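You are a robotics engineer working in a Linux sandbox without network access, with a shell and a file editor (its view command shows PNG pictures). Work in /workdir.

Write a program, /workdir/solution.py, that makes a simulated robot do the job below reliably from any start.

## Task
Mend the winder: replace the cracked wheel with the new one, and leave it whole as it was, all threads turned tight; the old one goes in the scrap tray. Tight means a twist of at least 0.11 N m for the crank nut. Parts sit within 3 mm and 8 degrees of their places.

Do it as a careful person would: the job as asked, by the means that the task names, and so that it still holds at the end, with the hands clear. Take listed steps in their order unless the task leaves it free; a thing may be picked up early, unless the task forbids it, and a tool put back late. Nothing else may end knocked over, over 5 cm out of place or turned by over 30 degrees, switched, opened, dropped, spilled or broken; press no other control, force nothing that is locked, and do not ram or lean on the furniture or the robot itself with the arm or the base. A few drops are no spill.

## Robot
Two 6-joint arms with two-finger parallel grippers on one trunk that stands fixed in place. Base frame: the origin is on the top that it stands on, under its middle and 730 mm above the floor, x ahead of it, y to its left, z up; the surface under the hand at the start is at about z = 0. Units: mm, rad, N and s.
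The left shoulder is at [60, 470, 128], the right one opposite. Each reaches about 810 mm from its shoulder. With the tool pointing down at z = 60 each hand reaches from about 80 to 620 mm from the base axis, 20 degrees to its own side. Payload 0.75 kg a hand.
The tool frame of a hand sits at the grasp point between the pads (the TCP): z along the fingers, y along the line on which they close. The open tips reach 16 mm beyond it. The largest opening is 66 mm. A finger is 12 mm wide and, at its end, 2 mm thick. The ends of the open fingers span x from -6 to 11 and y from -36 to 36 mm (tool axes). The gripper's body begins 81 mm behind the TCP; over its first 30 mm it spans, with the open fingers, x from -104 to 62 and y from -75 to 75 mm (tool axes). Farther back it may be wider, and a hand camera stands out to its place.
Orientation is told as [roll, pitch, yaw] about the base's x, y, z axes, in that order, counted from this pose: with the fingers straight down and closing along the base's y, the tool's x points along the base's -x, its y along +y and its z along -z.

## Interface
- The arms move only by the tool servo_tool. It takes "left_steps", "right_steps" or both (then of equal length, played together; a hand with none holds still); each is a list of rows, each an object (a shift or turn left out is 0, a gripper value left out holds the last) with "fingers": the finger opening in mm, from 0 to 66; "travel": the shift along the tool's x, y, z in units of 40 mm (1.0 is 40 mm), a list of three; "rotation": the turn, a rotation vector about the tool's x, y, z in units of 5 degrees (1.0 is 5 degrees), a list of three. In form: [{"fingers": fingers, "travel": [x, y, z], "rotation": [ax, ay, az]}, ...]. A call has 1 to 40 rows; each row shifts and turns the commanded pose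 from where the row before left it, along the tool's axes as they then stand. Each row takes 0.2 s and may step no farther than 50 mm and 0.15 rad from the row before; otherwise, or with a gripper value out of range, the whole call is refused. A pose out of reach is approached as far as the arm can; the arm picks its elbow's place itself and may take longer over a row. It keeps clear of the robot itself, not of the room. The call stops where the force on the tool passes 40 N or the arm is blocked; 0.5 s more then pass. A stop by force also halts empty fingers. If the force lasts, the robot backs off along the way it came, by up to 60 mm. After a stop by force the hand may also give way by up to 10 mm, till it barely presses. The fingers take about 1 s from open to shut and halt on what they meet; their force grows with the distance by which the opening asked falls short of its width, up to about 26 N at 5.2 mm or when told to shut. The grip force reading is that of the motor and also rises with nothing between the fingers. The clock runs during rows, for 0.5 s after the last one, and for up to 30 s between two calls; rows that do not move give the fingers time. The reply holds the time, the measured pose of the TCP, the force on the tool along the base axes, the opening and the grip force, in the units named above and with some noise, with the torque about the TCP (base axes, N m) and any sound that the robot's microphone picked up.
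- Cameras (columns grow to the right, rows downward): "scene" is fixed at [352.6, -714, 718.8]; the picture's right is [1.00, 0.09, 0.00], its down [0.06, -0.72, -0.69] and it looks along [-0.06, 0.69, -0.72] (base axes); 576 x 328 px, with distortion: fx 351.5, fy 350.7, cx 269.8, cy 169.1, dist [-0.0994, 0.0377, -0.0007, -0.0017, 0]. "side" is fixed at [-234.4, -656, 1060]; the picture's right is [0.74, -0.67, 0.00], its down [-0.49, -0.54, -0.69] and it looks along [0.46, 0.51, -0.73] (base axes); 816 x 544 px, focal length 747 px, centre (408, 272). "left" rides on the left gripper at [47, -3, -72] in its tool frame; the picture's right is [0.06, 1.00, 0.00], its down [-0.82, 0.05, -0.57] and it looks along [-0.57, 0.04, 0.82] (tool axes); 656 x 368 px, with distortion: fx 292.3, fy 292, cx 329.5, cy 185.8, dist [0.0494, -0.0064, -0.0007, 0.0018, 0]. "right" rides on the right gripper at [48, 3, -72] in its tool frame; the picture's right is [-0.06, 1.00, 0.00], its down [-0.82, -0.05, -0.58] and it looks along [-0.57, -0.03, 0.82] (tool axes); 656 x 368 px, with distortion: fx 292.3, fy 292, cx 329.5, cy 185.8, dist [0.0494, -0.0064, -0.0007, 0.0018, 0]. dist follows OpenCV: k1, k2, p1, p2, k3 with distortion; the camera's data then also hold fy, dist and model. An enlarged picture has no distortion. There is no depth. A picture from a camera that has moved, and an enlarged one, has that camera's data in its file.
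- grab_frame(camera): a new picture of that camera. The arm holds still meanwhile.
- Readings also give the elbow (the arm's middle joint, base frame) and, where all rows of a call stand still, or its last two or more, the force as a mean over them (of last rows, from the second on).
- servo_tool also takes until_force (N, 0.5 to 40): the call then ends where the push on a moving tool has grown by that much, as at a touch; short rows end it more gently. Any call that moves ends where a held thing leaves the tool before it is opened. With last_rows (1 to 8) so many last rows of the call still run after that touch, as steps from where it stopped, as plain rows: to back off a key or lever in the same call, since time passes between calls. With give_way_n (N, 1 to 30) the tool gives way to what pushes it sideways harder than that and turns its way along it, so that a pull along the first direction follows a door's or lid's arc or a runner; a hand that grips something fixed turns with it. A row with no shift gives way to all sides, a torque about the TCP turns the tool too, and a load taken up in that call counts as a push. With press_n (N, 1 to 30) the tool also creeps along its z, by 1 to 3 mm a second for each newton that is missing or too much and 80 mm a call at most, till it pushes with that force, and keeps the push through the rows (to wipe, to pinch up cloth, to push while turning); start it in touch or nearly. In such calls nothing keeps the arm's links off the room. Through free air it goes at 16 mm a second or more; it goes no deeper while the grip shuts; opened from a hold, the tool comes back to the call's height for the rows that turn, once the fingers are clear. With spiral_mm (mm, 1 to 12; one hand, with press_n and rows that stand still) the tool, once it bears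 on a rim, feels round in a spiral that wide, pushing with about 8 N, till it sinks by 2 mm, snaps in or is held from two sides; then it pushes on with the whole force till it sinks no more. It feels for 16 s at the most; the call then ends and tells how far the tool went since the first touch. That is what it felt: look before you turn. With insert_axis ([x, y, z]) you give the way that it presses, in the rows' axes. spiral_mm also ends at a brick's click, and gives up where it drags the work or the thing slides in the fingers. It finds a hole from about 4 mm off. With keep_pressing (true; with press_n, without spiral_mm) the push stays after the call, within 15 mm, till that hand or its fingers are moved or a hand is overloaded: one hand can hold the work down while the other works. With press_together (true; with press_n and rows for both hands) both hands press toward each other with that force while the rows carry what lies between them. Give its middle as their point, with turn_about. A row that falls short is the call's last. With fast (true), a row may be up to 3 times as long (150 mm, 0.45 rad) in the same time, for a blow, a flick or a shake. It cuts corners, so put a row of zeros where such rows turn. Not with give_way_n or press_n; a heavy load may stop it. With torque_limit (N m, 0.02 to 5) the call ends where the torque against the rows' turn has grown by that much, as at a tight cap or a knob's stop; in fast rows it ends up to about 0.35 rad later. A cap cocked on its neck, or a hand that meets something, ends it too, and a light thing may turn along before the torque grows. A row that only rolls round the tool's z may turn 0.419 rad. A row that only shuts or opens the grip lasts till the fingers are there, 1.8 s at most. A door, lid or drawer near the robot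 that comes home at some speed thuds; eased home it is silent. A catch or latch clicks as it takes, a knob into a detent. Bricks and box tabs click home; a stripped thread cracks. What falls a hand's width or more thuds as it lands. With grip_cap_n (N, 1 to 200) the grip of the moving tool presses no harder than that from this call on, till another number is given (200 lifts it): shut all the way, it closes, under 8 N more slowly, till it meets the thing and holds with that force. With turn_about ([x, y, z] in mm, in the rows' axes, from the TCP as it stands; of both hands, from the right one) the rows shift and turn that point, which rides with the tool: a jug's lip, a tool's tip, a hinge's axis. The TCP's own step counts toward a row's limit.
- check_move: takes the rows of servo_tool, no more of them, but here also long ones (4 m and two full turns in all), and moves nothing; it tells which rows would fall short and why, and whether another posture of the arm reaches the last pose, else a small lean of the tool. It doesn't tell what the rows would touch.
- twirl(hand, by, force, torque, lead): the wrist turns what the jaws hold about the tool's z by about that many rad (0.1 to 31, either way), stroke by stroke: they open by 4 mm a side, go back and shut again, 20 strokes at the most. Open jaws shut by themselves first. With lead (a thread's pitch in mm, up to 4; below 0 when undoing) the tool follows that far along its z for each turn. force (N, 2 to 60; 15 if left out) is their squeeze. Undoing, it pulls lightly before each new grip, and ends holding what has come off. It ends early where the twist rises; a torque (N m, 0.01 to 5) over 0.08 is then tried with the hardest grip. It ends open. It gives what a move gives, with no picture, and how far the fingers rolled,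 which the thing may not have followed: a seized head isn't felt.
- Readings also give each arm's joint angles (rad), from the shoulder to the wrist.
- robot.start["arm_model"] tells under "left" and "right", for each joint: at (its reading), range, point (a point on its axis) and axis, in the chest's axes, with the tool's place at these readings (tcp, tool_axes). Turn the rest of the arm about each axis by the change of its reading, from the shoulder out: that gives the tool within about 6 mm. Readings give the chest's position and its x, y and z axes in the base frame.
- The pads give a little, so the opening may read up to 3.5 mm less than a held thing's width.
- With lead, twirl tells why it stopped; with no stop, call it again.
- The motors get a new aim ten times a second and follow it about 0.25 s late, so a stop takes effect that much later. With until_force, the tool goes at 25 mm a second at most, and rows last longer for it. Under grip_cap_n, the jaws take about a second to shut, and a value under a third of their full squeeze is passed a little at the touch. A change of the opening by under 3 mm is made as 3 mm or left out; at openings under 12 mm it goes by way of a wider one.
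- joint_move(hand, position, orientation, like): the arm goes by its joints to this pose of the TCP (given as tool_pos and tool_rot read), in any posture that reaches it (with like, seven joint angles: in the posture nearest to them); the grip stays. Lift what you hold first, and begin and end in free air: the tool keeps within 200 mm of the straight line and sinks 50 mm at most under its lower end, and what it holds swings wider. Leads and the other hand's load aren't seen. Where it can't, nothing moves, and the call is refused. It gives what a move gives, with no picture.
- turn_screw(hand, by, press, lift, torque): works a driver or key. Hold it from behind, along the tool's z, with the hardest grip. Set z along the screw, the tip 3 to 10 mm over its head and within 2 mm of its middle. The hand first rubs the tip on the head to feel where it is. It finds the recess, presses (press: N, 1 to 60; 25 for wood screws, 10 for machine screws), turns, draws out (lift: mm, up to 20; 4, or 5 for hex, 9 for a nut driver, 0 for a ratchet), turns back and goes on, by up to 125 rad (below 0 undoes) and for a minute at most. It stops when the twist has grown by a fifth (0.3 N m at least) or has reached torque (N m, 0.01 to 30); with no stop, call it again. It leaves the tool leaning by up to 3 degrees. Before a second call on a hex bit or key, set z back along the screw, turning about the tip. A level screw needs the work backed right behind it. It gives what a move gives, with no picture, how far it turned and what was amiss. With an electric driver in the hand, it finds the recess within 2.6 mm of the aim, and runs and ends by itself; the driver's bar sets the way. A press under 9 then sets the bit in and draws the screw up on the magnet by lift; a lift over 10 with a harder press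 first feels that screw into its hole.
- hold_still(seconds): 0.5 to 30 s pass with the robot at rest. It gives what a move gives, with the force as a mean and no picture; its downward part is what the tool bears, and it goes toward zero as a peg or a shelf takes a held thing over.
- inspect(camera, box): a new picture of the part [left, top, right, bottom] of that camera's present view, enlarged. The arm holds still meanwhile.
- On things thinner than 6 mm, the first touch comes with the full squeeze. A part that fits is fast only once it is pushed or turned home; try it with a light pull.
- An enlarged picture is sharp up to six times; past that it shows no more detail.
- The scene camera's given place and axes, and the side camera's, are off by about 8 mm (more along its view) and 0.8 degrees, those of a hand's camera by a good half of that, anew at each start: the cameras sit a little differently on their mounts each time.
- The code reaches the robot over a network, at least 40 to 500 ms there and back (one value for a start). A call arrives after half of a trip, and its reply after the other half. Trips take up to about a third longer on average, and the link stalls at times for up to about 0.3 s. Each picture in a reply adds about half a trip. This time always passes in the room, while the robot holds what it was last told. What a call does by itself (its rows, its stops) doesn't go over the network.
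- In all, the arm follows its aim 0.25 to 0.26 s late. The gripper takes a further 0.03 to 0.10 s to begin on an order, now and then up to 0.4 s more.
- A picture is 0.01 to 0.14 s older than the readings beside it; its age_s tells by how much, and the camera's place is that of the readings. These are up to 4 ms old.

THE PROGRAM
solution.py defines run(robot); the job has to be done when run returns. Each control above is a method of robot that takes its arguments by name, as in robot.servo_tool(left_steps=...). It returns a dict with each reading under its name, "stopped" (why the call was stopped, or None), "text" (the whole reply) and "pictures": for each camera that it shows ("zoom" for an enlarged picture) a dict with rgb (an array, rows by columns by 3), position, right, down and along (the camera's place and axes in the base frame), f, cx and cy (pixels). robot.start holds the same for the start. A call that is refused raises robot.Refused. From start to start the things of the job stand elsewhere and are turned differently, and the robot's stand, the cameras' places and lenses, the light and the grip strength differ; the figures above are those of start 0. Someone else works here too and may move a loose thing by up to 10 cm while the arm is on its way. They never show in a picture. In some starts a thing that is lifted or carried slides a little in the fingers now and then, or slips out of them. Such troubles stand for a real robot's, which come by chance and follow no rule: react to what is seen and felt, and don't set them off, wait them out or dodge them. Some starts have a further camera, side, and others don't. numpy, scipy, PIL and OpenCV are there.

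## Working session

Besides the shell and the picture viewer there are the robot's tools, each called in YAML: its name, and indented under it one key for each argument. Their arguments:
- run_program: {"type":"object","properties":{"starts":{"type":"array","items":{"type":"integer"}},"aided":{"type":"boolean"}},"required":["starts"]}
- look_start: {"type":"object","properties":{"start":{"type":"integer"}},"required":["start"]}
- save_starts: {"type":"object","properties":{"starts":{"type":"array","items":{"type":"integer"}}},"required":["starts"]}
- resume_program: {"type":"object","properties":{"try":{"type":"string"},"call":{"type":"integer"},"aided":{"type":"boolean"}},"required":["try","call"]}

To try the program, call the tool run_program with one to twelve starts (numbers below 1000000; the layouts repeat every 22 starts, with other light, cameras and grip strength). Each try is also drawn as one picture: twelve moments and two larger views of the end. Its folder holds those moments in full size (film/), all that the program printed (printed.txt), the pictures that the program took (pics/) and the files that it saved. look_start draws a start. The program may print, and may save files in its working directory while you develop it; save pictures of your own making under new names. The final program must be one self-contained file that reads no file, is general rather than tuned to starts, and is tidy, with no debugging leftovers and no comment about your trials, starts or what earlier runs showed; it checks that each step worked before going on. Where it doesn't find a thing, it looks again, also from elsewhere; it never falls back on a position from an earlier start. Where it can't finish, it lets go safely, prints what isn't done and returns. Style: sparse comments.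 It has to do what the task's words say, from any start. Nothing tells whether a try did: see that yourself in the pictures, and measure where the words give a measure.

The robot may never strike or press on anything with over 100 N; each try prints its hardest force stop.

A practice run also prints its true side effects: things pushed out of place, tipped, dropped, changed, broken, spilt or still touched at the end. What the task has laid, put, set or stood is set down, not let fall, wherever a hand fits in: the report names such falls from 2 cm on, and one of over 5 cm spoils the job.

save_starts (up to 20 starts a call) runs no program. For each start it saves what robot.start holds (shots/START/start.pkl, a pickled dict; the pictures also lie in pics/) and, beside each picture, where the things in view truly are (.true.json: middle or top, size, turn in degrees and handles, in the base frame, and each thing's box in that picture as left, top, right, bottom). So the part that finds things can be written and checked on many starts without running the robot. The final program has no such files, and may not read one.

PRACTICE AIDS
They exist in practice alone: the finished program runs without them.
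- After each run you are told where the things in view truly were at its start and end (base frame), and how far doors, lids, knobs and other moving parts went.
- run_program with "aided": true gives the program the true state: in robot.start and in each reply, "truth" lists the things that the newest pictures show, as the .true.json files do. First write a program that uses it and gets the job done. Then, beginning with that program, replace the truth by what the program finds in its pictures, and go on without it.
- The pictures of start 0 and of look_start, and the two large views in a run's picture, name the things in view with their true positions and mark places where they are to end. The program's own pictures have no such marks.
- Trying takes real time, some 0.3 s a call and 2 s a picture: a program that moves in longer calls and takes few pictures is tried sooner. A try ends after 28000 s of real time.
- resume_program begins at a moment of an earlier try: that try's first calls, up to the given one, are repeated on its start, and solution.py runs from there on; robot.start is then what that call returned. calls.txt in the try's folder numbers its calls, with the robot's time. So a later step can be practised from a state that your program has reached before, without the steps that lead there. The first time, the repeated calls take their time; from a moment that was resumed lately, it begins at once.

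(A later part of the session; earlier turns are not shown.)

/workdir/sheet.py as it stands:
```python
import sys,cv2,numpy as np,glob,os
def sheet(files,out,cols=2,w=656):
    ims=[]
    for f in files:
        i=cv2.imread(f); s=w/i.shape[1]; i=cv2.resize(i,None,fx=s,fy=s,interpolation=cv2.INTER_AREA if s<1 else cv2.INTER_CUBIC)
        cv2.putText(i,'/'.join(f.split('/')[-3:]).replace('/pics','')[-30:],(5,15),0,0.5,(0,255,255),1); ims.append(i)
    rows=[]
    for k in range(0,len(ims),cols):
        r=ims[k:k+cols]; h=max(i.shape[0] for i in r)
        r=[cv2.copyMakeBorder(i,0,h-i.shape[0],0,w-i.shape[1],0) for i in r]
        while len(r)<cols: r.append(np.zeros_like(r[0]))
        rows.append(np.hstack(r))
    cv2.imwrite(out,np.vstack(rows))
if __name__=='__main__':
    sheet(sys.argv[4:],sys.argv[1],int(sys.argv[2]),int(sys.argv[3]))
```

```bash
cd /workdir && cat src/g_job.py; cat dev/wrap.py; cat build.sh
```

```text
# ---------------------------------------------------------------- the job

PITCH = 1.0
STROKE = 5.0
NUT_HOLD = 20
WANTED_TWIST, LEAST_TWIST = 0.19, 0.14
ANY_TURN = np.radians(np.arange(-180, 180, 15))
LEANS = np.array([-0.45, -0.3, -0.15, 0, 0.15, 0.3, 0.45])


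class Job(Workplace):
    def __init__(self, robot):
        super().__init__(robot)
        self.nut_arm = self.stray = None
        self.calibrated = []
        self.scrapped = self.tight = False

    def steps_left(self):
        on, stripped = self.mounted, self.old_wheel not in self.mounted
        steps = [("find the winder", self.survey, bool(self.calibrated)),
                 ("get back the part that fell", self.retrieve, self.stray is None),
                 ("take the nut off", self.undo_nut, stripped or self.nut not in on),
                 ("take the crank off", self.take_off_crank, stripped or self.crank not in on),
                 ("take the cracked wheel off", self.take_old_wheel, stripped),
                 ("put the cracked wheel in the tray", self.scrap_wheel, self.scrapped),
                 ("fit the new wheel", self.fit_wheel, self.new_wheel in on),
                 ("fit the crank", self.fit_crank, stripped and self.crank in on),
                 ("start the nut on its thread", self.start_nut, stripped and self.nut in on),
                 ("tighten the nut", self.tighten_nut, self.tight)]
        return [(name, step) for name, step, done in steps if not done]

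    # ------------------------------------------------------------ finding one's bearings

    def survey(self):
        scene = View(self.robot.start["pictures"]["scene"])
        views = [(scene, scene.told)]
        for arm in self.arms:
            arm.lens.hide_fingers(arm.mount, arm.gap)
            views.append((arm.lens, arm.lens.told))
        for thing, z, half in ((self.winder, 0, 250), (self.tray, BOARD_TOP, 450), (self.new_wheel, BOARD_TOP, 450)):
            _, x, y, yaw = match_patterns(views, thing.patterns, (340, 50), half, thing.yaws, 5, 1)[0]
            say('start', thing.name, _, x, y, yaw)  # dev
            self.world.put(thing, flat(x, y, z, yaw), spread(20, 0.01, 1e-4, 0.12))
        self.dress()
        for arm in self.arms:
            self.rest(arm)
            for shift in ((-10, 50 * arm.side, 0), (0, -60 * arm.side, 30), None):
                if arm.find_mount() or shift is None:
                    break
                arm.glide(flat(*shift) @ arm.tool())
        self.nut_arm = min(self.arms, key=lambda arm: arm.stretch(self.over_axle(90, 0)))
        self.calibrate(self.nut_arm)
        self.dress()

    def dress(self):
        self.world.put(self.board, self.on_winder(), spread(0, 0, 0, 0))
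        self.crank.pose, self.nut.pose = self.on_winder(z=CRANK_SEAT), self.on_winder(z=NUT_SEAT)

    def calibrate(self, arm):
        """Look at the winder from two sides."""
        if arm not in self.calibrated:
            self.find_winder(arm, 2)
            arm.glide(arm.eased(self.over_axle(160, 0, x=-25)))
            self.look_at_winder(arm, 0)
            self.calibrated.append(arm)

    def mount(self, thing):
        self.mounted.append(thing)
        if thing is self.new_wheel:
            self.winder.model, thing.pose = winder_model("white"), None

    def is_seated(self, arm, thing):
        """Look whether the part that was just let go of sits down on the axle."""
        self.world.put(thing, thing.pose, spread(2, 4, 0.04, 0.1))
        if self.look(arm, thing, least=0.45):
            return self.off_axle(thing.pose) < 8 and thing.pose[2, 3] < thing.seat + 3 and tilt(thing.pose) < 0.1
        return False

    # ------------------------------------------------------------ the nut

    def nut_grip(self, arm, T, roll):
        """The tool on the axis of a nut at T, with the wrist at this roll."""
        return tool_pose(T[:3, 3] + [0, 0, NUT_HOLD], arm.bearing(T) + roll)

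    def reach_for_nut(self, arm):
        yaw = -QUARTER * arm.side
        arm.fingers(34)
        self.travel(arm, arm.eased(self.over_axle(135, yaw)))
        self.look_at_winder(arm)
        height = self.nut.pose[2, 3]
        self.world.put(self.nut, self.on_winder(z=height), spread(0.5, 0.3 + 0.5 * (height > 70), 0.002, 0.002))
        arm.settle(self.over_axle(height + NUT_HOLD + 19, yaw), 1.5, 3)
        arm.settle(self.over_axle(height + NUT_HOLD, yaw), 1.5, 2)

    def regrip_nut(self, arm, roll):
        arm.roll(roll - arm.rolled(), opening=32)
        self.world.loosen(self.nut, spread(1.5, 0.3, 0, 0))
        if not (self.look(arm, self.nut, reach=2.5) or self.look(arm, self.nut, reach=6)):
            self.stray = self.nut
            raise Trouble("the nut is not on the stud")
        arm.settle(self.nut_grip(arm, self.nut.pose, roll), 1.1, 2.2)
        say('grip', p6(inv(self.nut.pose) @ arm.tool()))  # dev
        arm.fingers(18)
        if abs(arm.gap - 24.5) > 3:
            raise Trouble("the fingers missed the nut")

    def turn_nut(self, arm, angle):
        rise = PITCH * angle / (2 * np.pi)
        arm.roll(angle, rise)
        self.nut.pose = raised(self.nut.pose, rise)

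    def nut_is_free(self, arm):
        before = arm.tool()
        for pull in (2.5, 4):
            start = arm.tool()
            arm.glide(raised(start, pull), learn=False)
            say('pull', round(arm.tool()[2, 3] - start[2, 3], 1), arm.reply[arm.name + '_force'])  # dev
            if arm.tool()[2, 3] - start[2, 3] < pull / 2 and arm.push() < -5:
                arm.glide(before, learn=False)
                return False
        return True

    def undo_nut(self):
        arm = self.nut_arm
        self.reach_for_nut(arm)
        for _ in range(14):
            self.regrip_nut(arm, -STROKE / 2)
            self.turn_nut(arm, STROKE)
            depth = (inv(arm.tool()) @ self.nut.pose)[2, 3]
            if self.nut.pose[2, 3] > THREAD_END - 0.35 and self.nut_is_free(arm):
                break
        else:
            raise Trouble("the nut does not come off")
        self.carry(arm, self.nut, pose((0, 0, depth), DOWN))
        arm.fingers(0)
        self.lift(arm)
        self.put_aside(arm)

    def start_nut(self):
        arm, nut = self.nut_arm, self.nut
        yaw = -QUARTER * arm.side
        self.pick(arm, nut, [nut.hold(a) for a in ANY_TURN], yaw)
        self.travel(arm, arm.eased(self.over_axle(125, yaw, x=-20)))
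        self.look_at_winder(arm)
        arm.glide(self.over_axle(106, yaw))
        arm.roll(STROKE / 2 - arm.rolled())
        self.check_grip(arm, 0.002)
        if np.hypot(*arm.grip[:2, 3]) > 2 or tilt(arm.grip) > 0.06 or arm.grip[2, 3] > 24:
            raise Trouble("the nut is askew in the fingers")
        arm.grip = pose(arm.grip[:3, 3], DOWN)
        for _ in range(3):
            seat = self.on_winder(z=THREAD_END)
            self.slip_on(arm, flat(*seat[:3, 3], arm.bearing(seat) + STROKE / 2), STUD_TOP - THREAD_END, 1.2)
            arm.roll(-STROKE, -PITCH * STROKE / (2 * np.pi))
            if not self.nut_is_free(arm):
                break
            arm.roll(STROKE)
        else:
            raise Trouble("the thread does not take")
        arm.held = None
        self.world.put(nut, self.on_winder(z=THREAD_END - 0.8), spread(1, 0.4, 0.002, 0.002))
        self.mount(nut)

    def steady_twist(self, arm):
        readings = [arm.twist_felt()]
        for _ in range(2):
            arm.servo([{}])
            readings.append(arm.twist_felt())
        return np.mean(readings)

    def creep_tight(self, arm, friction):
        """Turn on in small steps for the rest of the stroke; gives the greatest twist that was borne."""
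        twist, best, loaded = 0, 0, 0
        while arm.rolled() > -STROKE / 2 and best < WANTED_TWIST and loaded < 1.2:
            step = 0.3 if twist < 0.04 else 0.08
            self.turn_nut(arm, -step)
            twist = arm.twist_felt() - friction
            if twist > LEAST_TWIST:
                twist = self.steady_twist(arm) - friction
            best, loaded = max(best, twist), loaded + step * (best > 0.08)
            say('twist', round(arm.rolled(), 2), round(twist, 3), arm.gap)  # dev
        return best

    def tighten_nut(self):
        arm = self.nut_arm
        if self.active is not arm or self.off_axle(arm.tool()) > 8 or arm.tool()[2, 3] > THREAD_END + NUT_HOLD + 5:
            self.reach_for_nut(arm)
        idle, borne = [], [0]
        for _ in range(14):
            self.regrip_nut(arm, STROKE / 2)
            free_run = (self.nut.pose[2, 3] - NUT_SEAT - 0.45) / PITCH * 2 * np.pi
            if free_run > 0.5:
                self.turn_nut(arm, -min(free_run, STROKE))
                idle.append(arm.twist_felt())
            if free_run < STROKE - 0.5:
                borne.append(self.creep_tight(arm, np.median(idle) if idle else 0.07))
                if borne[-1] > WANTED_TWIST or min(borne[-2:]) > LEAST_TWIST:
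                    break
        else:
            raise Trouble("the nut does not get tight")
        say('friction', np.round(idle, 2))  # dev
        arm.roll(-arm.rolled(), opening=32)
        self.world.loosen(self.nut, spread(1.5, 0.5, 0, 0))
        if not self.look(arm, self.nut, reach=3) or self.nut.pose[2, 3] > NUT_SEAT + 1.5:
            raise Trouble("the nut is not down on the crank")
        self.tight = True
        arm.glide(arm.eased(raised(arm.tool(), 50)), pace=12)

    # ------------------------------------------------------------ crank and wheels

    def lean_at_axle(self, thing):
        """The lean with which the left hand, its camera toward the spindle, works at the axle."""
        return min(np.arange(0, 0.4, 0.03), key=lambda lean: lean + max(
            self.left.stretch(self.on_winder(z=STUD_TOP + 5) @ thing.hold(QUARTER, lean)), EASY_REACH))

    def take_off_crank(self):
        arm, crank = self.left, self.crank
        self.calibrate(arm)
        hold = crank.hold(QUARTER, self.lean_at_axle(crank))
        self.pick(arm, crank, [hold], QUARTER)
        self.put_aside(arm)

    def take_old_wheel(self):
        """Get it into the right hand, which alone reaches the tray; if need be, the left one sets it down in between."""
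        wheel = self.old_wheel
        holds = [wheel.hold(*h) for h in grid(ANY_TURN, LEANS)]
        if wheel in self.mounted:
            self.winder.model, wheel.pose = winder_model(), self.on_winder(z=WHEEL_SEAT)
        if wheel.pose[1, 3] > 20 and min(self.awkwardness(self.right, wheel, hold) for hold in holds) > 20:
            self.pick(self.left, wheel, holds, QUARTER if wheel in self.mounted else -QUARTER)
            self.park(self.left, grid(np.arange(180, 230, 4), [-20, 0, 20]), self.right)
        if wheel in self.mounted:
            self.calibrate(self.right)
        self.find_tray(self.right)
        if wheel not in self.mounted:
            self.find_part(self.right, wheel)
        self.pick(self.right, wheel, holds, 0)

    def check_tray(self, arm, yaw):
        """Look past the held wheel, from over the tray and from beside it, until the tray is where it is thought to be."""
        tray = self.tray
        for _ in range(4):
            views = []
            for shift in ((0, 0), (-55, -55)):
                self.travel(arm, flat(*(tray.pose[:2, 3] + shift), TRAY_FLOOR + 50, yaw) @ inv(arm.grip))
                view = arm.picture()
                view.hide(apply(inv(arm.camera_mount()) @ arm.grip, np.c_[ring(57, 24)[0], np.full(24, 8)]))
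                views.append((view, arm.camera()))
            near, far = [match_patterns(views, tray.patterns, tray.pose[:2, 3], reach, tray.yaws)[0] for reach in (12, 160)]
            say('tray', np.round(near, 3), np.round(far, 3), p6(tray.pose))  # dev
            if far[0] < 0.04:
                break
            score, x, y, turned = near if near[0] > far[0] - 0.025 else far
            tray.pose = flat(x, y, BOARD_TOP, turned)
            if score == near[0]:
                return
        raise Trouble("the tray is not where it stood")

    def scrap_wheel(self):
        arm, wheel = self.right, self.old_wheel
        if arm.held is None:
            self.take_old_wheel()
        yaw = heading(tool_pose((0, 0, 0), 0) @ arm.grip)
        for y in (-60, -240):
            spot = self.on_winder(-130, y)[:2, 3]
            if arm.tool()[1, 3] > spot[1] + 30:
                self.travel(arm, self.clear_of(arm, flat(*spot, 0, yaw) @ inv(arm.grip)))
        self.check_tray(arm, yaw)
        self.set_down(arm, flat(*self.tray.pose[:2, 3], TRAY_FLOOR, yaw))
        self.world.put(wheel, wheel.pose, spread(4, 3, 0.04, 0.1))
        if not (self.look(arm, wheel, reach=8) and wheel.pose[2, 3] < TRAY_FLOOR + 6 and tilt(wheel.pose) < 0.1):
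            self.stray = wheel
            raise Trouble("the cracked wheel does not lie flat in the tray")
        self.scrapped = True

    def boss_turn(self, arm, wheel):
        view = arm.close_up(apply(wheel, grid([-16, 16], [-16, 16], [38])))
        if self.new_wheel.pose is not None:
            self.world.observe(arm, view, self.new_wheel, 3, 0.4)
            wheel = self.new_wheel.pose
        yaw, clarity = boss_yaw(view, inv(arm.camera()) @ wheel)
        say('boss', np.degrees(yaw), clarity)  # dev
        if clarity < 1.3:
            raise Trouble("the wheel's square boss cannot be made out")
        return yaw

    def square_up(self, arm):
        """Turn the new wheel's frame to its square boss."""
        yaw = self.boss_turn(arm, self.new_wheel.pose)
        self.new_wheel.pose = self.new_wheel.pose @ flat(yaw=yaw)

    def fit_wheel(self):
        arm, wheel = self.left, self.new_wheel
        self.find_part(arm, wheel)
        lean = self.lean_at_axle(wheel)
        self.pick(arm, wheel, [wheel.hold(k * QUARTER, lean) for k in range(4)], QUARTER / 2, self.square_up)
        arm.grip = arm.grip @ flat(yaw=QUARTER * round((-QUARTER - heading(pose(R=DOWN) @ arm.grip)) / QUARTER))
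        self.travel(arm, self.clear_of(arm, self.on_winder(-100, 0, STUD_TOP + 12) @ inv(arm.grip)))
        self.look_at_winder(arm, 3)
        arm.glide(self.on_winder(z=STUD_TOP + 12) @ inv(arm.grip), pace=18)
        self.check_grip(arm, 0.002)
        self.slip_on(arm, self.on_winder(z=WHEEL_SEAT), STUD_TOP - WHEEL_SEAT, 1.2)
        self.let_go(arm)
        if not self.is_seated(arm, wheel):
            self.stray = wheel
            raise Trouble("the new wheel is not down on its seat")
        self.mount(wheel)

    def fit_crank(self):
        arm, crank = self.left, self.crank
        self.travel(arm, self.on_winder(z=WHEEL_SEAT + 50) @ self.new_wheel.hold(QUARTER, self.lean_at_axle(crank)))
        self.look_at_winder(arm, 3)
        boss = wrap(self.boss_turn(arm, self.on_winder(z=WHEEL_SEAT)) + 0.5, QUARTER) - 0.5
        self.pick(arm, crank, [crank.hold(QUARTER, self.lean_at_axle(crank))], QUARTER)
        self.travel(arm, self.on_winder(0, 25, STUD_TOP + 15) @ inv(arm.grip))
        self.look_at_winder(arm)
        self.check_grip(arm)
        seat = self.on_winder(z=CRANK_SEAT, yaw=boss)
        arm.glide(raised(seat, STUD_TOP + 8 - CRANK_SEAT) @ inv(arm.grip))
        arm.settle(raised(seat, STUD_TOP + 5 - CRANK_SEAT) @ inv(arm.grip), 2, 3)
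        self.slip_on(arm, seat, BOSS_TOP - CRANK_SEAT, 0.8)
        if abs(boss) > 0.03:
            arm.glide(self.on_winder(z=CRANK_SEAT + 1) @ inv(arm.grip), learn=False)
        self.let_go(arm)
        if not self.is_seated(arm, crank) or abs(between(self.on_winder(), crank.pose)[5]) > 0.1:
            self.stray = crank
            raise Trouble("the crank does not sit on the boss as it did")
        self.mount(crank)

    # ------------------------------------------------------------ mishaps

    def let_go_safely(self):
        """Put down what is held and bring the hand up."""
        arm = self.active
        if arm is None:
            return
        if arm.held and arm.holds(arm.held):
            try:
                self.lift(arm)
                self.put_aside(arm)
            except Trouble:
                if arm.held and arm.holds(arm.held):
                    raise
        if arm.held:
            self.stray, arm.held = arm.held, None
            fall = arm.tool() @ arm.grip
            self.stray.pose = flat(*fall[:2, 3], 0, heading(fall))
        elif arm.gap < 45:
            arm.fingers(arm.gap + 9)
        arm.glide(self.clear_of(arm, arm.tool()), pace=12)

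    def recover(self):
        self.let_go_safely()
        if self.active in self.calibrated and not self.stray:
            self.find_winder(self.active, 8)

    def retrieve(self):
        """Find the part that fell, and move it if it is in the way."""
        arm, thing = self.active, self.stray
        if thing in self.mounted:
            self.mounted.remove(thing)
        self.find_part(arm, thing)
        _, y, z = thing.pose[:3, 3]
        lies_free = (tilt(thing.pose) < 0.12 and z < BOARD_TOP + 2.5
                     and self.world.room(apply(raised(thing.pose, 24), thing.sole), thing).min() > 15)
        if thing is self.nut and self.off_axle(thing.pose) < 5:
            self.mount(thing)
        elif not (lies_free and (self.scrapped or thing is self.old_wheel or abs(y) > 130)):
            turns = [QUARTER, -QUARTER] if thing is self.crank else ANY_TURN
            self.pick(arm, thing, [thing.hold(*h) for h in grid(turns, LEANS)], -QUARTER * arm.side)
            self.put_aside(arm)
        self.stray = None

    def work(self):
        failures = Counter()
        while self.steps_left() and max(failures.values(), default=0) < 5:
            name, step = self.steps_left()[0]
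            say('=====', name)  # dev
            try:
                step()
            except (Trouble, self.robot.Refused) as trouble:
                print(f"Could not {name} at this go: {trouble}.")
                failures[name] += 1
                try:
                    self.recover()
                except (Trouble, self.robot.Refused) as trouble:
                    print(f"Could not recover: {trouble}.")
        try:
            self.let_go_safely()
            for arm in self.arms:
                self.rest(arm)
        except (Trouble, self.robot.Refused) as trouble:
            print(f"Could not bring the hands to rest: {trouble}.")
        left = [name for name, _ in self.steps_left()]
        print("Not done: " + "; ".join(left) + "." if left else "The winder is mended.")


def run(robot):
    Job(robot).work()


# ---------------------------------------------------------------- development wrapper
import pickle, os, time, traceback, zlib, base64
np.set_printoptions(precision=2, suppress=True, linewidth=200)
class Rec:
    def __init__(s, robot): s.r=robot; s.start=robot.start; s.Refused=robot.Refused; s.log=[]; s.n=0; s.clock=0
    def __getattr__(s, name):
        def call(**k):
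            try: r=getattr(s.r,name)(**k)
            except s.Refused as e:
                s.log.append((name,k,{'refused':str(e)})); print('   refused',name,str(e)[:300]); raise
            s.n+=1; s.clock=r.get('clock',s.clock)
            keep=dict(r)
            if 'pictures' in r: keep['pictures']={c:dict(p,rgb=cv2.imencode('.png',p['rgb'])[1].ravel()) for c,p in r['pictures'].items()}
            s.log.append((name,k,keep))
            extra=[l for l in r['text'].split('\n') if not l.startswith(('left_','right_','chest','clock','left joints','right joints','truth','taken')) and 'times; it has' not in l and l.strip()]
            if extra or r.get('stopped'): print(f'   [{s.n}] {name} >',r.get('stopped'),' | '.join(extra)[:300])
            return r
        return call
REC=None; STATE=None
def say(*a): print(f'[{REC.n} {REC.clock:.0f}s]',*a)
def p6(T):
    if T[2,2]<0: T=T@pose(R=DOWN)
    return f'{T[:3,3].round(1)} yaw {np.degrees(heading(T)):.1f} tip {np.degrees(T[:2,2]).round(1)}'
_fit=fit_edges; FITS=[]
def fit_edges(view,model,expected,cov,others=(),start=None,reach=5):
    f=_fit(view,model,expected,cov,others,start,reach)
    FITS.append((REC.n,view,model,f,others,expected)); del FITS[:-40]
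    return f
def overlay(view,model,T,others,sc=1.5):
    im=cv2.resize(view.rgb[...,::-1].astype(np.uint8),None,fx=sc,fy=sc,interpolation=cv2.INTER_CUBIC)
    rows,px,n,c=visible_edges(view,model,T,others)
    if len(rows):
        off,ok=seek_edges(view,px,n,c,3)
        P=lambda x:tuple((((x+.5)*sc-.5)*16).round().astype(int).tolist())
        for u,m,o,k in zip(px,n,off,ok):
            t=m[::-1]*[2,-2]
            cv2.line(im,P(u-t),P(u+t),(0,255,0) if k and abs(o)<1.3+view.focal[0]/1500 else (255,0,255) if k else (255,100,0),2,cv2.LINE_AA,4)
    return im
def report(tag,f):
    for n,view,model,g,others,exp in FITS[::-1]:
        if g is f:
            d=between(exp,f.pose); sd=np.sqrt(np.diag(f.cov))
            say(f'see {tag}: n {f.count} share {f.share:.2f} d {d[:3].round(1)} {np.degrees(d[3:]).round(1)} sd {sd[:3].round(1)} {np.degrees(sd[3:]).round(1)}')
            os.makedirs('ov',exist_ok=True); cv2.imwrite(f'ov/{n:03d}_{tag.replace(" ","_")}.jpg',overlay(view,model,f.pose,others)); return
def restore(robot):
    S=pickle.loads(zlib.decompress(base64.b64decode(STATE)))
    live=robot.start; robot.start=S['start']; job=Job(robot); robot.start=live
    items={x.name:x for x in job.arms+job.world.things}
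    def back(v):
        if isinstance(v,tuple) and len(v)==2 and isinstance(v[0],str) and v[0]=='@': return items.get(v[1])
        if isinstance(v,dict): return {back(k):back(x) for k,x in v.items()}
        if isinstance(v,(list,tuple)): return type(v)(back(x) for x in v)
        return v
    for name,d in S['items'].items():
        if name in items: items[name].__dict__.update(back(d))
    job.__dict__.update(back(S['job']))
    old=S['slots']; names=[n for n in old if n in items]
    io=np.concatenate([np.arange(old[n].start,old[n].stop) for n in names]); inew=np.concatenate([np.arange(job.world.slot[items[n]].start,job.world.slot[items[n]].stop) for n in names])
    job.world.cov[np.ix_(inew,inew)]=S['cov'][np.ix_(io,io)]
    job.world.last_posture={a:a.q for a in job.arms}
    robot.n=S['n']
    return job
_run=run
def run(robot):
    global REC
    REC=Rec(robot); first=dict(REC.start); t0=time.process_time()
    try:
        if STATE: resumed(restore(REC))
        else: _run(REC)
    except Exception: print(traceback.format_exc())
    finally:
        say('cpu',round(time.process_time()-t0))
        pickle.dump((first,REC.log),open('rec.pkl','wb'))
#!/bin/bash
# build.sh [final | resumed-script]
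cd /workdir
if [ "$1" = final ]; then cat src/[a-g]_*.py | grep -v '# dev$' > solution.py
elif [ -n "$1" ]; then cat src/[a-g]_*.py dev/wrap.py dev/state.py $1 > solution.py
else cat src/[a-g]_*.py dev/wrap.py > solution.py; fi
python3 -m py_compile solution.py && wc -l solution.py
```

```bash
cd /workdir && head -150 runs/028_start67/printed.txt | cut -c1-220; ls runs/028_start67/ov | head -40; ls runs/028_start67/pics | head -60
```

```text
[0 0s] ===== find the winder
[0 0s] start winder 1.4574784 295 -5 0.0
[0 0s] start tray 1.2918125 285 -310 -0.08726646259971647
[0 0s] start new wheel 2.7286758 310 255 0.0
[3 5s] see mount: n 96 share 0.96 d [-2.4 -0.4  5.5] [-0.1 -0.   0.2] sd [0.1 0.1 0.1] [0.1 0.1 0.1]
[3 5s] mount [ 47.17  -3.51 -71.05] [ 49.54  -3.23 -76.53]
[6 11s] see mount: n 64 share 0.64 d [-7.  -2.   5.5] [ 0.  -0.1 -0.1] sd [0.1 0.1 0.3] [0.1 0.2 0.2]
[6 11s] mount [ 47.01   2.65 -71.82] [ 53.83   4.63 -77.44]
[8 13s] see mount: n 72 share 0.72 d [-7.  -2.   5.5] [ 0.1 -0.  -0.2] sd [0.1 0.1 0.3] [0.1 0.2 0.1]
[8 13s] mount [ 47.07   2.55 -71.56] [ 53.98   4.6  -77.07]
[10 17s] candidates [[1.15, 267.5, -20.0, 0.0], [0.79, 267.5, -42.5, 0.0], [0.76, 267.5, 2.5, 0.0]]
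[10 17s] see winder: n 164 share 0.88 d [-29.1 -17.    3.4] [-1.   2.2  1.4] sd [0.2 0.3 0.4] [0.4 0.4 0.2]
[10 17s]     winder [283.3 -13.9   0. ] yaw 0.9 tip [0. 0.] | tool [304.  -34.3 203.1] yaw 89.4 tip [-1.7  0.4]
[12 21s] see winder: n 244 share 0.96 d [ 3.2 -0.1  0.5] [-0.3 -0.6  0. ] sd [0.1 0.1 0.2] [0.1 0.1 0.1]
[12 21s]     winder [283.4 -11.5   0. ] yaw 0.1 tip [-0. -0.] | tool [255.8  -9.6 162.5] yaw 0.1 tip [ 0.3 -0.6]
[12 21s] ===== take the nut off
[15 27s] see winder: n 112 share 0.97 d [-0.6  1.  -0.5] [0.1 0.1 0. ] sd [0.1 0.2 0.2] [0.3 0.2 0.3]
[15 27s]     winder [283.4 -11.    0. ] yaw 0.1 tip [ 0. -0.] | tool [286.1  -9.  131.8] yaw 90.0 tip [-0.3 -0.1]
[17 30s] settled in 2 [-0.1 -0.3  1.3] [-3.  1.  0.]
[18 32s] settled in 1 [0.2 0.1 1.6] [-3.  1. -1.]
[20 34s] see nut: n 87 share 0.91 d [-0.3 -0.8 -0. ] [0.1 0.1 0.1] sd [0.1 0.2 0.2] [0.2 0.3 1.1]
[20 34s]     nut [283.3 -11.2  69. ] yaw 0.1 tip [ 0. -0.] | tool [281.7 -10.1  83.8] yaw -79.9 tip [0.2 0.2]
[22 37s] settled in 2 [0.1 0.6 0. ] [14. -4. -4.]
[22 37s] grip [-0.1 -0.5 20. ] yaw -79.1 tip [0.2 0.8]
[26 46s] see nut: n 90 share 0.94 d [-0.1  0.1  0.1] [0.1 0.  0.1] sd [0.1 0.1 0.2] [0.2 0.2 1.1]
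[26 46s]     nut [283.3 -11.1  69.8] yaw 0.1 tip [ 0. -0.] | tool [282.3 -10.1  90.2] yaw -79.4 tip [0.2 0.7]
[27 48s] settled in 1 [1.  0.4 0.2] [ 16. -12.   3.]
[27 48s] grip [-0.9 -0.2 19.8] yaw -79.5 tip [0.6 1. ]
[31 57s] see nut: n 86 share 0.90 d [-0.1 -0.1  0. ] [0. 0. 0.] sd [0.1 0.1 0.2] [0.2 0.2 1.1]
[31 57s]     nut [283.1 -11.3  70.6] yaw 0.1 tip [ 0. -0.] | tool [283.3 -12.6  89.7] yaw -80.0 tip [0.7 1.1]
[33 59s] settled in 2 [0.6 0.4 1.7] [ 15. -11.  -4.]
[33 59s] grip [-0.4 -0.2 18.3] yaw -79.1 tip [0.6 0.9]
[37 68s] see nut: n 86 share 0.90 d [ 0.1  0.3 -0.2] [ 0. -0. -0.] sd [0.  0.1 0.1] [0.2 0.2 1.1]
[37 68s]     nut [283.2 -11.1  71.2] yaw 0.1 tip [ 0. -0.] | tool [282.5 -13.1  89.4] yaw -79.6 tip [0.8 1.4]
[40 72s] settled in 3 [0.6 0.4 0.1] [ 17. -10.  -1.]
[40 72s] grip [-0.4 -0.2 19.9] yaw -79.2 tip [0.6 1. ]
[44 81s] see nut: n 91 share 0.95 d [ 0.1 -0.4  0.1] [ 0. -0. -0.] sd [0.  0.1 0.1] [0.2 0.2 1.1]
[44 81s]     nut [283.3 -11.4  72.1] yaw 0.1 tip [ 0. -0.] | tool [283.1 -10.1  92.1] yaw -79.7 tip [0.1 0.8]
[49 87s] settled in 5 [-0.5  0.3 -2.1] [10. -5. -1.]
[49 87s] grip [ 0.6 -0.2 22.1] yaw -79.2 tip [0.3 0.6]
[53 97s] see nut: n 90 share 0.94 d [-0.1  0.2  0. ] [0. 0. 0.] sd [0.  0.1 0.2] [0.1 0.1 1.1]
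[53 97s]     nut [283.2 -11.3  72.9] yaw 0.1 tip [ 0. -0.] | tool [283.7  -9.1  96.2] yaw -79.8 tip [0.3 0.1]
[54 98s] settled in 1 [-0.4 -0.5 -1. ] [ 7. -4. -2.]
[54 98s] grip [ 0.5  0.5 21. ] yaw -79.2 tip [0.2 0.4]
[58 107s] see nut: n 86 share 0.90 d [0.1 0.2 0. ] [ 0. -0. -0.] sd [0.  0.1 0.1] [0.1 0.1 1.1]
[58 107s]     nut [283.3 -11.1  73.7] yaw 0.1 tip [ 0. -0.] | tool [283.3 -11.2  92.9] yaw -80.0 tip [0.2 0.5]
[58 107s] settled in 0 [0.1 0.3 0.8] [ 9. -3. 13.]
[58 107s] grip [-0.  -0.2 19.2] yaw -80.0 tip [0.2 0.6]
[62 117s] see nut: n 88 share 0.92 d [ 0.2 -0.3 -0. ] [-0. -0. -0.] sd [0.  0.1 0.1] [0.1 0.1 1.1]
[62 117s]     nut [283.6 -11.3  74.4] yaw 0.1 tip [ 0. -0.] | tool [284.3 -11.3  93.5] yaw -79.7 tip [0.  0.5]
[62 117s] settled in 0 [-0.7  0.1  0.9] [10. -0.  7.]
[62 117s] grip [ 0.7  0.  19.1] yaw -79.7 tip [-0.   0.6]
[65 124s] pull 4.3 [-0.7, -2.3, -2.2]
[66 125s] pull 4.4 [-1.1, -0.8, -1.8]
[70 132s] see held nut: n 62 share 0.82 d [-0.2 -0.2 -0.3] [0.2 0.1 0. ] sd [0.4 0.1 0.4] [0.4 0.5 1.7]
[70 132s]     grip [ 0.2  0.3 19.1] yaw -0.0 tip [-0.1  0.2]
[72 135s] settled in 2 [-0.4 -0.5  0.4] [ 0. -0. -2.]
[73 137s] set down [ 140.9 -187.9    1.3] yaw -154.0 tip [-0.  -0.3] 10.1
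[75 140s] ===== take the crank off
[78 148s] candidates [[1.5, 268.43, -10.44, -0.0], [1.05, 268.43, -32.94, -0.0], [1.04, 268.43, 12.06, -0.0]]
[78 148s] see winder: n 314 share 0.91 d [-15.7   2.7   4.5] [-0.1  1.4 -0.6] sd [0.1 0.2 0.4] [0.2 0.1 0.1]
[78 148s]     winder [282.3  -9.4   0. ] yaw -0.0 tip [-0.  0.] | tool [288.4  22.5 206. ] yaw -89.2 tip [-1.1 -0.4]
[80 153s] see winder: n 176 share 0.86 d [-0.2 -1.3 -0.1] [-0.3 -0.  -0.1] sd [0.2 0.1 0.2] [0.1 0.1 0.1]
[80 153s]     winder [282.1  -9.1   0. ] yaw 0.1 tip [-0.  0.] | tool [254.9 -10.9 155.5] yaw 0.1 tip [ 0.7 -0.3]
[83 158s] see crank: n 13 share 0.10 d [-4.8  0.1 -0.2] [-0.4 -0.6  0.9] sd [0.6 0.5 1.5] [1.7 3.3 1.3]
[85 166s] candidates [[0.61, 337.04, -114.7, -3.14], [0.6, 229.54, -114.7, -3.14], [0.6, 337.04, -157.2, 0.0]]
[86 166s] see crank: n 9 share 0.14 d [-2.7 -1.1  0.6] [ 1.2 -0.3  0.3] sd [4.3 7.6 1. ] [1.2 3.4 5.4]
[87 166s] see crank: n 31 share 0.37 d [ 3.1 -1.4 -0.5] [-0.1 -0.4  0.2] sd [1.1 5.7 3.1] [3.4 2.9 1.1]
[88 166s] see crank: n 11 share 0.18 d [2.8 0.2 1.7] [-0.6  0.4 -0.6] sd [2.9 7.8 0.9] [0.4 3.4 4.9]
[89 166s] see crank: n 31 share 0.36 d [-1.2 -2.3 -0.5] [-0.2  0.7  0.1] sd [1.  6.1 3.1] [3.4 2.7 1. ]
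[90 166s] see crank: n 9 share 0.14 d [-2.7 -0.7 -1.3] [-0.6 -0.4  0.7] sd [3.5 7.7 0.9] [0.5 3.4 3.8]
[91 166s] see crank: n 17 share 0.23 d [-3.6 -0.9 -0.1] [ 0.1 -0.2  0.1] sd [1.1 5.6 3.4] [3.2 3.1 1. ]
[93 171s] candidates [[0.6, 249.54, 47.8, -1.57], [0.6, 292.04, 47.8, 1.57], [0.6, 329.54, 47.8, 1.57]]
[94 171s] see crank: n 32 share 0.49 d [ 8.8 -3.3 -0.8] [ 0.  -0.2  0.1] sd [0.6 0.8 2.2] [3.4 3.3 0.5]
[95 171s] see crank: n 35 share 0.32 d [3.6 0.7 3.1] [ 1.3 -1.6  0.6] sd [1.  8.8 2.2] [3.1 3.1 1.2]
[96 171s] see crank: n 33 share 0.52 d [-3.9 -0.2  0.4] [-0.1 -0.3  0.6] sd [0.6 8.8 2.2] [3.5 3.3 0.5]
[97 171s] see crank: n 32 share 0.43 d [-9.4 -0.1  0.5] [-0.1 -0.6  0.1] sd [1.3 8.8 2.2] [2.6 2.7 1.2]
[98 171s] see crank: n 30 share 0.48 d [-5.7 -9.1  0.7] [-0.1  0.  -0.4] sd [0.7 1.1 3.3] [3.4 3.2 0.5]
[99 171s] see crank: n 37 share 0.38 d [ -8.4 -10.5   3.3] [ 0.6  0.8 -0.2] sd [1.2 0.8 2.5] [2.3 2.6 1. ]
[101 178s] candidates [[0.62, 342.04, -132.2, 0.17], [0.61, 334.54, -89.7, -2.97], [0.61, 232.04, -97.2, -3.14]]
[102 178s] see crank: n 29 share 0.32 d [4.5 0.2 1.5] [ 0.8  0.2 -1.9] sd [4.7 8.6 3.7] [2.8 3.5 3.5]
[103 178s] see crank: n 18 share 0.39 d [-5.5 -1.6 -0.9] [ 2.9 -2.1 -8.7] sd [1.2 2.6 3.7] [2.6 2.4 0.9]
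[104 178s] see crank: n 30 share 0.34 d [-5.9 -0.5  1.8] [ 3.4 -0.4  8.1] sd [4.2 8.5 3.8] [2.9 3.5 3.2]
[105 178s] see crank: n 30 share 0.43 d [-0.7  0.4  0.1] [-1.3  0.1 -9.3] sd [1.4 4.  3.6] [3.4 3.2 1.3]
[106 178s] see crank: n 6 share 0.10 d [6.1 0.2 2.7] [ 0.4  0.4 -0.5] sd [5.7 8.5 3.2] [2.7 3.5 4.6]
[107 178s] see crank: n 30 share 0.43 d [-0.3  0.4  0.1] [-0.  -0.1  0.2] sd [1.  5.8 3.6] [3.4 2.8 0.9]
[109 183s] candidates [[0.65, 237.04, -74.7, -3.14], [0.64, 237.04, -117.2, 0.0], [0.6, 237.04, -52.2, -3.14]]
[110 183s] see crank: n 30 share 0.29 d [ 2.2 -3.9  0.3] [-0.9 -0.1  4.7] sd [1.4 1.2 3.3] [3.4 3.5 1.5]
[111 183s] see crank: n 10 share 0.18 d [-5.5 -4.   0. ] [ 0.4  0.2 -1.6] sd [1.1 2.1 3.6] [3.2 1.7 1.2]
[112 183s] see crank: n 25 share 0.22 d [-5.5  2.6 -0.4] [ 0.2 -0.1  4.9] sd [1.4 1.1 3.1] [3.2 3.5 1.4]
[113 183s] see crank: n 12 share 0.18 d [-2.1  3.5 -1.1] [-0.2  0.5 -2.4] sd [1.2 4.2 3.9] [3.3 3.2 0.9]
[114 183s] see crank: n 30 share 0.34 d [0.  0.2 0.4] [-0.6 -0.5  4.6] sd [1.3 0.9 3. ] [3.3 2.4 1.4]
[115 183s] see crank: n 11 share 0.14 d [7.3 2.6 0.3] [-0.   1.  -2.4] sd [0.8 1.9 3.6] [3.5 3.3 0.8]
[117 189s] candidates [[0.55, 332.04, -139.7, -3.14], [0.53, 332.04, -179.7, 0.0], [0.51, 329.54, 42.8, -3.14]]
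[118 189s] see crank: n 37 share 0.32 d [ -4.8 -10.4  -1.3] [ -2.5  -0.8 -12.2] sd [1.9 1.1 3.2] [2.  2.5 1.1]
[119 189s] see crank: n 29 share 0.30 d [ 1.8 -0.1 -0.6] [-0.2  0.   0.2] sd [0.6 8.8 4.1] [3.4 3.5 0.3]
[120 189s] see crank: n 26 share 0.23 d [-0.5  3.  -1.2] [  2.4   0.1 -12.4] sd [2.1 3.1 4.1] [3.3 3.5 1.7]
[121 189s] see crank: n 32 share 0.37 d [-1.8  3.5 -1.5] [ 0.2 -0.   0.2] sd [0.6 4.3 3.7] [3.4 3.4 0.2]
[122 189s] see crank: n 29 share 0.29 d [ 2.7  3.1 -0.2] [ 0.1 -0.  -2.5] sd [0.9 0.5 2.5] [2.7 3.5 0.9]
[123 189s] see crank: n 32 share 0.41 d [0.3 2.8 0.2] [-0.   0.1  0.2] sd [0.6 0.8 3.6] [3.5 3.5 0.2]
[125 194s] candidates [[0.59, 237.5, -147.5, -3.14], [0.55, 235.0, -82.5, -3.14], [0.54, 235.0, -170.0, 0.0]]
[126 194s] see crank: n 4 share 0.10 d [-2.9  2.8  4.9] [-0.1 -0.2 -0.3] sd [2.1 8.  1.6] [3.4 3.3 5.4]
[127 194s] see crank: n 9 share 0.09 d [ 8.4 -4.3 -2.2] [-0.8 -0.1  0.6] sd [0.7 5.2 3.7] [3.2 3.4 0.7]
[128 194s] see crank: n 31 share 0.32 d [-1.1 -3.8  0.6] [-1.1 -1.6  6.8] sd [1.6 1.5 3.3] [3.3 2.7 1.6]
[129 194s] see crank: n 17 share 0.15 d [5.6 2.2 0.4] [-0.1  2.9 -1.3] sd [0.3 2.4 4. ] [3.5 0.9 0.4]
[130 194s] see crank: n 28 share 0.30 d [ 2.5  0.  -0.3] [-1.3 -0.  -5.9] sd [3.1 8.5 5.3] [3.3 3.5 1.9]
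[131 194s] see crank: n 11 share 0.19 d [ 3.6 -5.8  2.8] [-0.4  0.  -0.8] sd [4.5 4.4 3.7] [3.4 1.4 5.2]
[133 200s] candidates [[0.55, 330.0, -142.5, -3.14], [0.53, 330.0, 50.0, -3.14], [0.51, 330.0, 7.5, 0.0]]
[134 200s] see crank: n 9 share 0.08 d [ 2.7 -2.2 -1.1] [-0.1 -0.  -2. ] sd [1.7 2.4 4.5] [3.4 3.4 1.5]
[135 200s] see crank: n 14 share 0.14 d [ 1.9 -0.8  0.1] [ 0.   0.2 -7.1] sd [0.4 3.6 4.1] [3.5 1.  0.6]
[136 200s] see crank: n 29 share 0.36 d [ 4.1  2.  -0.1] [-0.4 -1.2 -2. ] sd [1.  0.7 1.9] [3.2 2.5 1.6]
[137 200s] see crank: n 19 share 0.24 d [-3.5 -3.4 -0.1] [ 0.1 -0.1 -0. ] sd [0.6 0.7 3.9] [3.5 3.4 0.9]
[138 200s] see crank: n 27 share 0.26 d [-2.9 -1.  -1.4] [-0.3 -0.  -2. ] sd [0.9 0.7 2.2] [3.1 3.4 1.2]
[139 200s] see crank: n 11 share 0.14 d [ 3.6  4.5 -0.4] [0.2 0.1 0.1] sd [0.6 1.5 3.8] [3.  3.5 1.5]
[141 206s] candidates [[0.72, 235.0, 40.0, -1.57], [0.72, 277.5, 40.0, 1.57], [0.57, 237.5, 17.5, -0.87]]
[142 206s] see crank: n 31 share 0.50 d [ 4.4 -0.2  0.8] [ 0.6 -0.3 -0.7] sd [0.8 0.4 3.3] [2.6 3.3 0.5]
[143 206s] see crank: n 31 share 0.31 d [10.1 -0.3  2.5] [ 0.  1. -0.] sd [3.  0.7 3.3] [3.1 2.1 2.4]
[144 206s] see crank: n 25 share 0.31 d [ 4.4 -4.5 -1. ] [ 0.4 -0.4 -0.1] sd [0.7 0.5 2.6] [3.3 3.  0.7]
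[145 206s] see crank: n 40 share 0.34 d [-10.2  -2.6   2.4] [-2.6 -1.4  2. ] sd [3.1 0.4 3.5] [0.7 2.1 0.6]
[146 206s] see crank: n 12 share 0.13 d [-12.   -0.9  -0.7] [-0.7  0.1 -2.3] sd [0.6 1.  2.5] [3.1 3.4 0.5]
[147 206s] see crank: n 8 share 0.09 d [6.5 0.2 2.5] [-0.7 -0.1  2.2] sd [3.5 9.3 4.4] [3.2 3.5 2.4]
[149 212s] candidates [[0.63, 287.5, 45.0, -1.57], [0.63, 330.0, 45.0, 1.57], [0.62, 332.5, 17.5, 0.87]]
[150 212s] see crank: n 13 share 0.24 d [-10.3  -0.6  -0.1] [-0.  -1.  -1.6] sd [0.6 9.5 3.8] [3.5 1.6 1.6]
[151 212s] see crank: n 35 share 0.47 d [-0.4 -3.1 -0.9] [ 1.4 -0.2  1. ] sd [1.7 0.7 2. ] [1.1 1.1 0.9]
[152 212s] see crank: n 29 share 0.29 d [-10.4  -2.2   2.5] [-0.2 -0.7  0.1] sd [2.9 0.7 3.3] [2.7 2.  2.1]
[153 212s] see crank: n 10 share 0.09 d [ 2.3  0.4 -1.1] [ 0.3 -0.4  0.5] sd [3.  9.4 3.5] [3.2 2.6 2.8]
[155 217s] candidates [[0.0, 312.5, 437.5, 1.57], [0.0, 215.0, 142.5, -1.57], [0.0, 192.5, 142.5, -1.57]]
[157 219s] candidates [[0.05, 445.0, 130.0, -2.97], [0.04, 422.5, 130.0, -2.62], [0.02, 425.0, 162.5, -2.97]]
Could not take the crank off at this go: the crank was not found.
[160 223s] candidates [[1.5, 282.08, -11.64, 0.0], [1.06, 282.08, 10.86, 0.0], [1.02, 282.08, -34.14, 0.0]]
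[160 223s] see winder: n 307 share 0.91 d [ 0.4 -0.   0.4] [-0.1  0.   0.1] sd [0.1 0.2 0.4] [0.2 0.1 0.1]
[160 223s]     winder [282.5  -9.    0. ] yaw 0.2 tip [-0.  0.] | tool [279.5  26.  215.8] yaw -90.0 tip [-0.   0.2]
[160 223s] ===== take the crank off
[163 232s] see crank: n 11 share 0.09 d [-5.2  0.1 -1.4] [-0.6 -0.7  0.1] sd [0.4 0.5 1.8] [1.5 2.4 1.1]
[165 239s] candidates [[0.61, 334.96, -112.04, -3.14], [0.6, 334.96, -154.54, 0.0], [0.6, 229.96, -114.54, -3.14]]
[166 239s] see crank: n 9 share 0.13 d [2.6 0.5 0.4] [ 1.6  0.  -0.6] sd [5.7 8.6 1.2] [0.9 3.4 4.8]
[167 239s] see crank: n 3 share 0.04 d [ 6.4  0.7 -0.2] [-0.1  0.5 -2.2] sd [4.8 2.6 3.2] [3.4 3.2 5. ]
[168 239s] see crank: n 11 share 0.17 d [-1.   0.4 -1.6] [-1.2  0.1  1.2] sd [4.8 7.8 1. ] [0.8 3.1 4. ]
[169 239s] see crank: n 7 share 0.11 d [-4.6 -1.1 -0. ] [-0.   0.   1.1] sd [4.8 8.6 3.5] [3.4 1.5 5.4]
[170 239s] see crank: n 9 share 0.14 d [0.1 1.3 2.2] [ 0.   0.2 -0.4] sd [4.2 7.8 0.9] [1.2 3.3 5.5]
[171 239s] see crank: n 31 share 0.36 d [-1.1 -1.4 -0.3] [-0.1  0.4  0.1] sd [1.  6.1 3.1] [3.4 2.7 1. ]
[173 245s] candidates [[0.59, 327.46, 47.96, 1.57], [0.59, 247.46, 47.96, -1.57], [0.59, 289.96, 47.96, 1.57]]
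[174 245s] see crank: n 30 share 0.48 d [ -5.9 -11.2   0.9] [-0.3 -0.  -0.6] sd [0.7 1.2 3.4] [3.4 3.1 0.5]
[175 245s] see crank: n 33 share 0.33 d [-9.7  1.5  0.6] [-0.  0.  0.] sd [0.7 0.2 1.2] [3.3 3.4 1.4]
[176 245s] see crank: n 32 share 0.48 d [10.3 -8.3 -0.3] [-0.1  0.1  0.8] sd [0.6 0.9 3.2] [3.5 3.4 0.5]
[177 245s] see crank: n 36 share 0.33 d [4.1 0.6 3. ] [ 1.3 -1.7  0.6] sd [1.  9.1 2.1] [3.1 3.  1.2]
[178 245s] see crank: n 31 share 0.57 d [-4.5 -0.  -0. ] [-0.1 -0.1  0.6] sd [0.7 9.2 3.2] [3.5 3.4 0.5]
[179 245s] see crank: n 31 share 0.50 d [-10.    0.3   0.4] [-0.4 -0.7  0.2] sd [1.4 9.1 2.5] [3.2 2.8 1.4]
[181 251s] candidates [[0.67, 337.46, -87.04, -3.14], [0.67, 337.46, -129.54, 0.0], [0.65, 229.96, -92.04, -3.14]]
[182 251s] see crank: n 11 share 0.20 d [-4.2  1.   3.3] [ 0.8 -0.   2.5] sd [4.7 6.4 1.5] [0.7 3.3 2.1]
003_mount.jpg
006_mount.jpg
008_mount.jpg
010_winder.jpg
012_winder.jpg
015_winder.jpg
020_nut.jpg
026_nut.jpg
031_nut.jpg
037_nut.jpg
044_nut.jpg
053_nut.jpg
058_nut.jpg
062_nut.jpg
070_held_nut.jpg
078_winder.jpg
080_winder.jpg
083_crank.jpg
086_crank.jpg
087_crank.jpg
088_crank.jpg
089_crank.jpg
090_crank.jpg
091_crank.jpg
094_crank.jpg
095_crank.jpg
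096_crank.jpg
097_crank.jpg
098_crank.jpg
099_crank.jpg
102_crank.jpg
103_crank.jpg
104_crank.jpg
105_crank.jpg
106_crank.jpg
107_crank.jpg
110_crank.jpg
111_crank.jpg
112_crank.jpg
113_crank.jpg
000_left.json
000_left.png
000_right.json
000_right.png
000_scene.json
000_scene.png
000_side.json
000_side.png
004_zoom.json
004_zoom.png
008_zoom.json
008_zoom.png
010_zoom.json
010_zoom.png
013_right.json
013_right.png
015_right.json
015_right.png
019_right.json
019_right.png
026_zoom.json
026_zoom.png
033_zoom.json
033_zoom.png
040_zoom.json
040_zoom.png
048_zoom.json
048_zoom.png
057_zoom.json
057_zoom.png
069_zoom.json
069_zoom.png
075_zoom.json
075_zoom.png
081_zoom.json
081_zoom.png
091_zoom.json
091_zoom.png
101_left.json
101_left.png
103_left.json
103_left.png
107_zoom.json
107_zoom.png
109_left.json
109_left.png
110_zoom.json
110_zoom.png
111_zoom.json
111_zoom.png
113_zoom.json
113_zoom.png
114_zoom.json
114_zoom.png
115_zoom.json
115_zoom.png
116_zoom.json
116_zoom.png
118_left.json
118_left.png
```

```bash
cd /workdir && R=runs/028_start67 && python3 sheet.py pics/a.png 3 640 $R/ov/012_winder.jpg $R/ov/015_winder.jpg $R/ov/020_nut.jpg $R/ov/026_nut.jpg $R/ov/031_nut.jpg $R/ov/037_nut.jpg $R/ov/044_nut.jpg $R/ov/062_nut.jpg $R/ov/078_winder.jpg
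```

```text
(no output)
```

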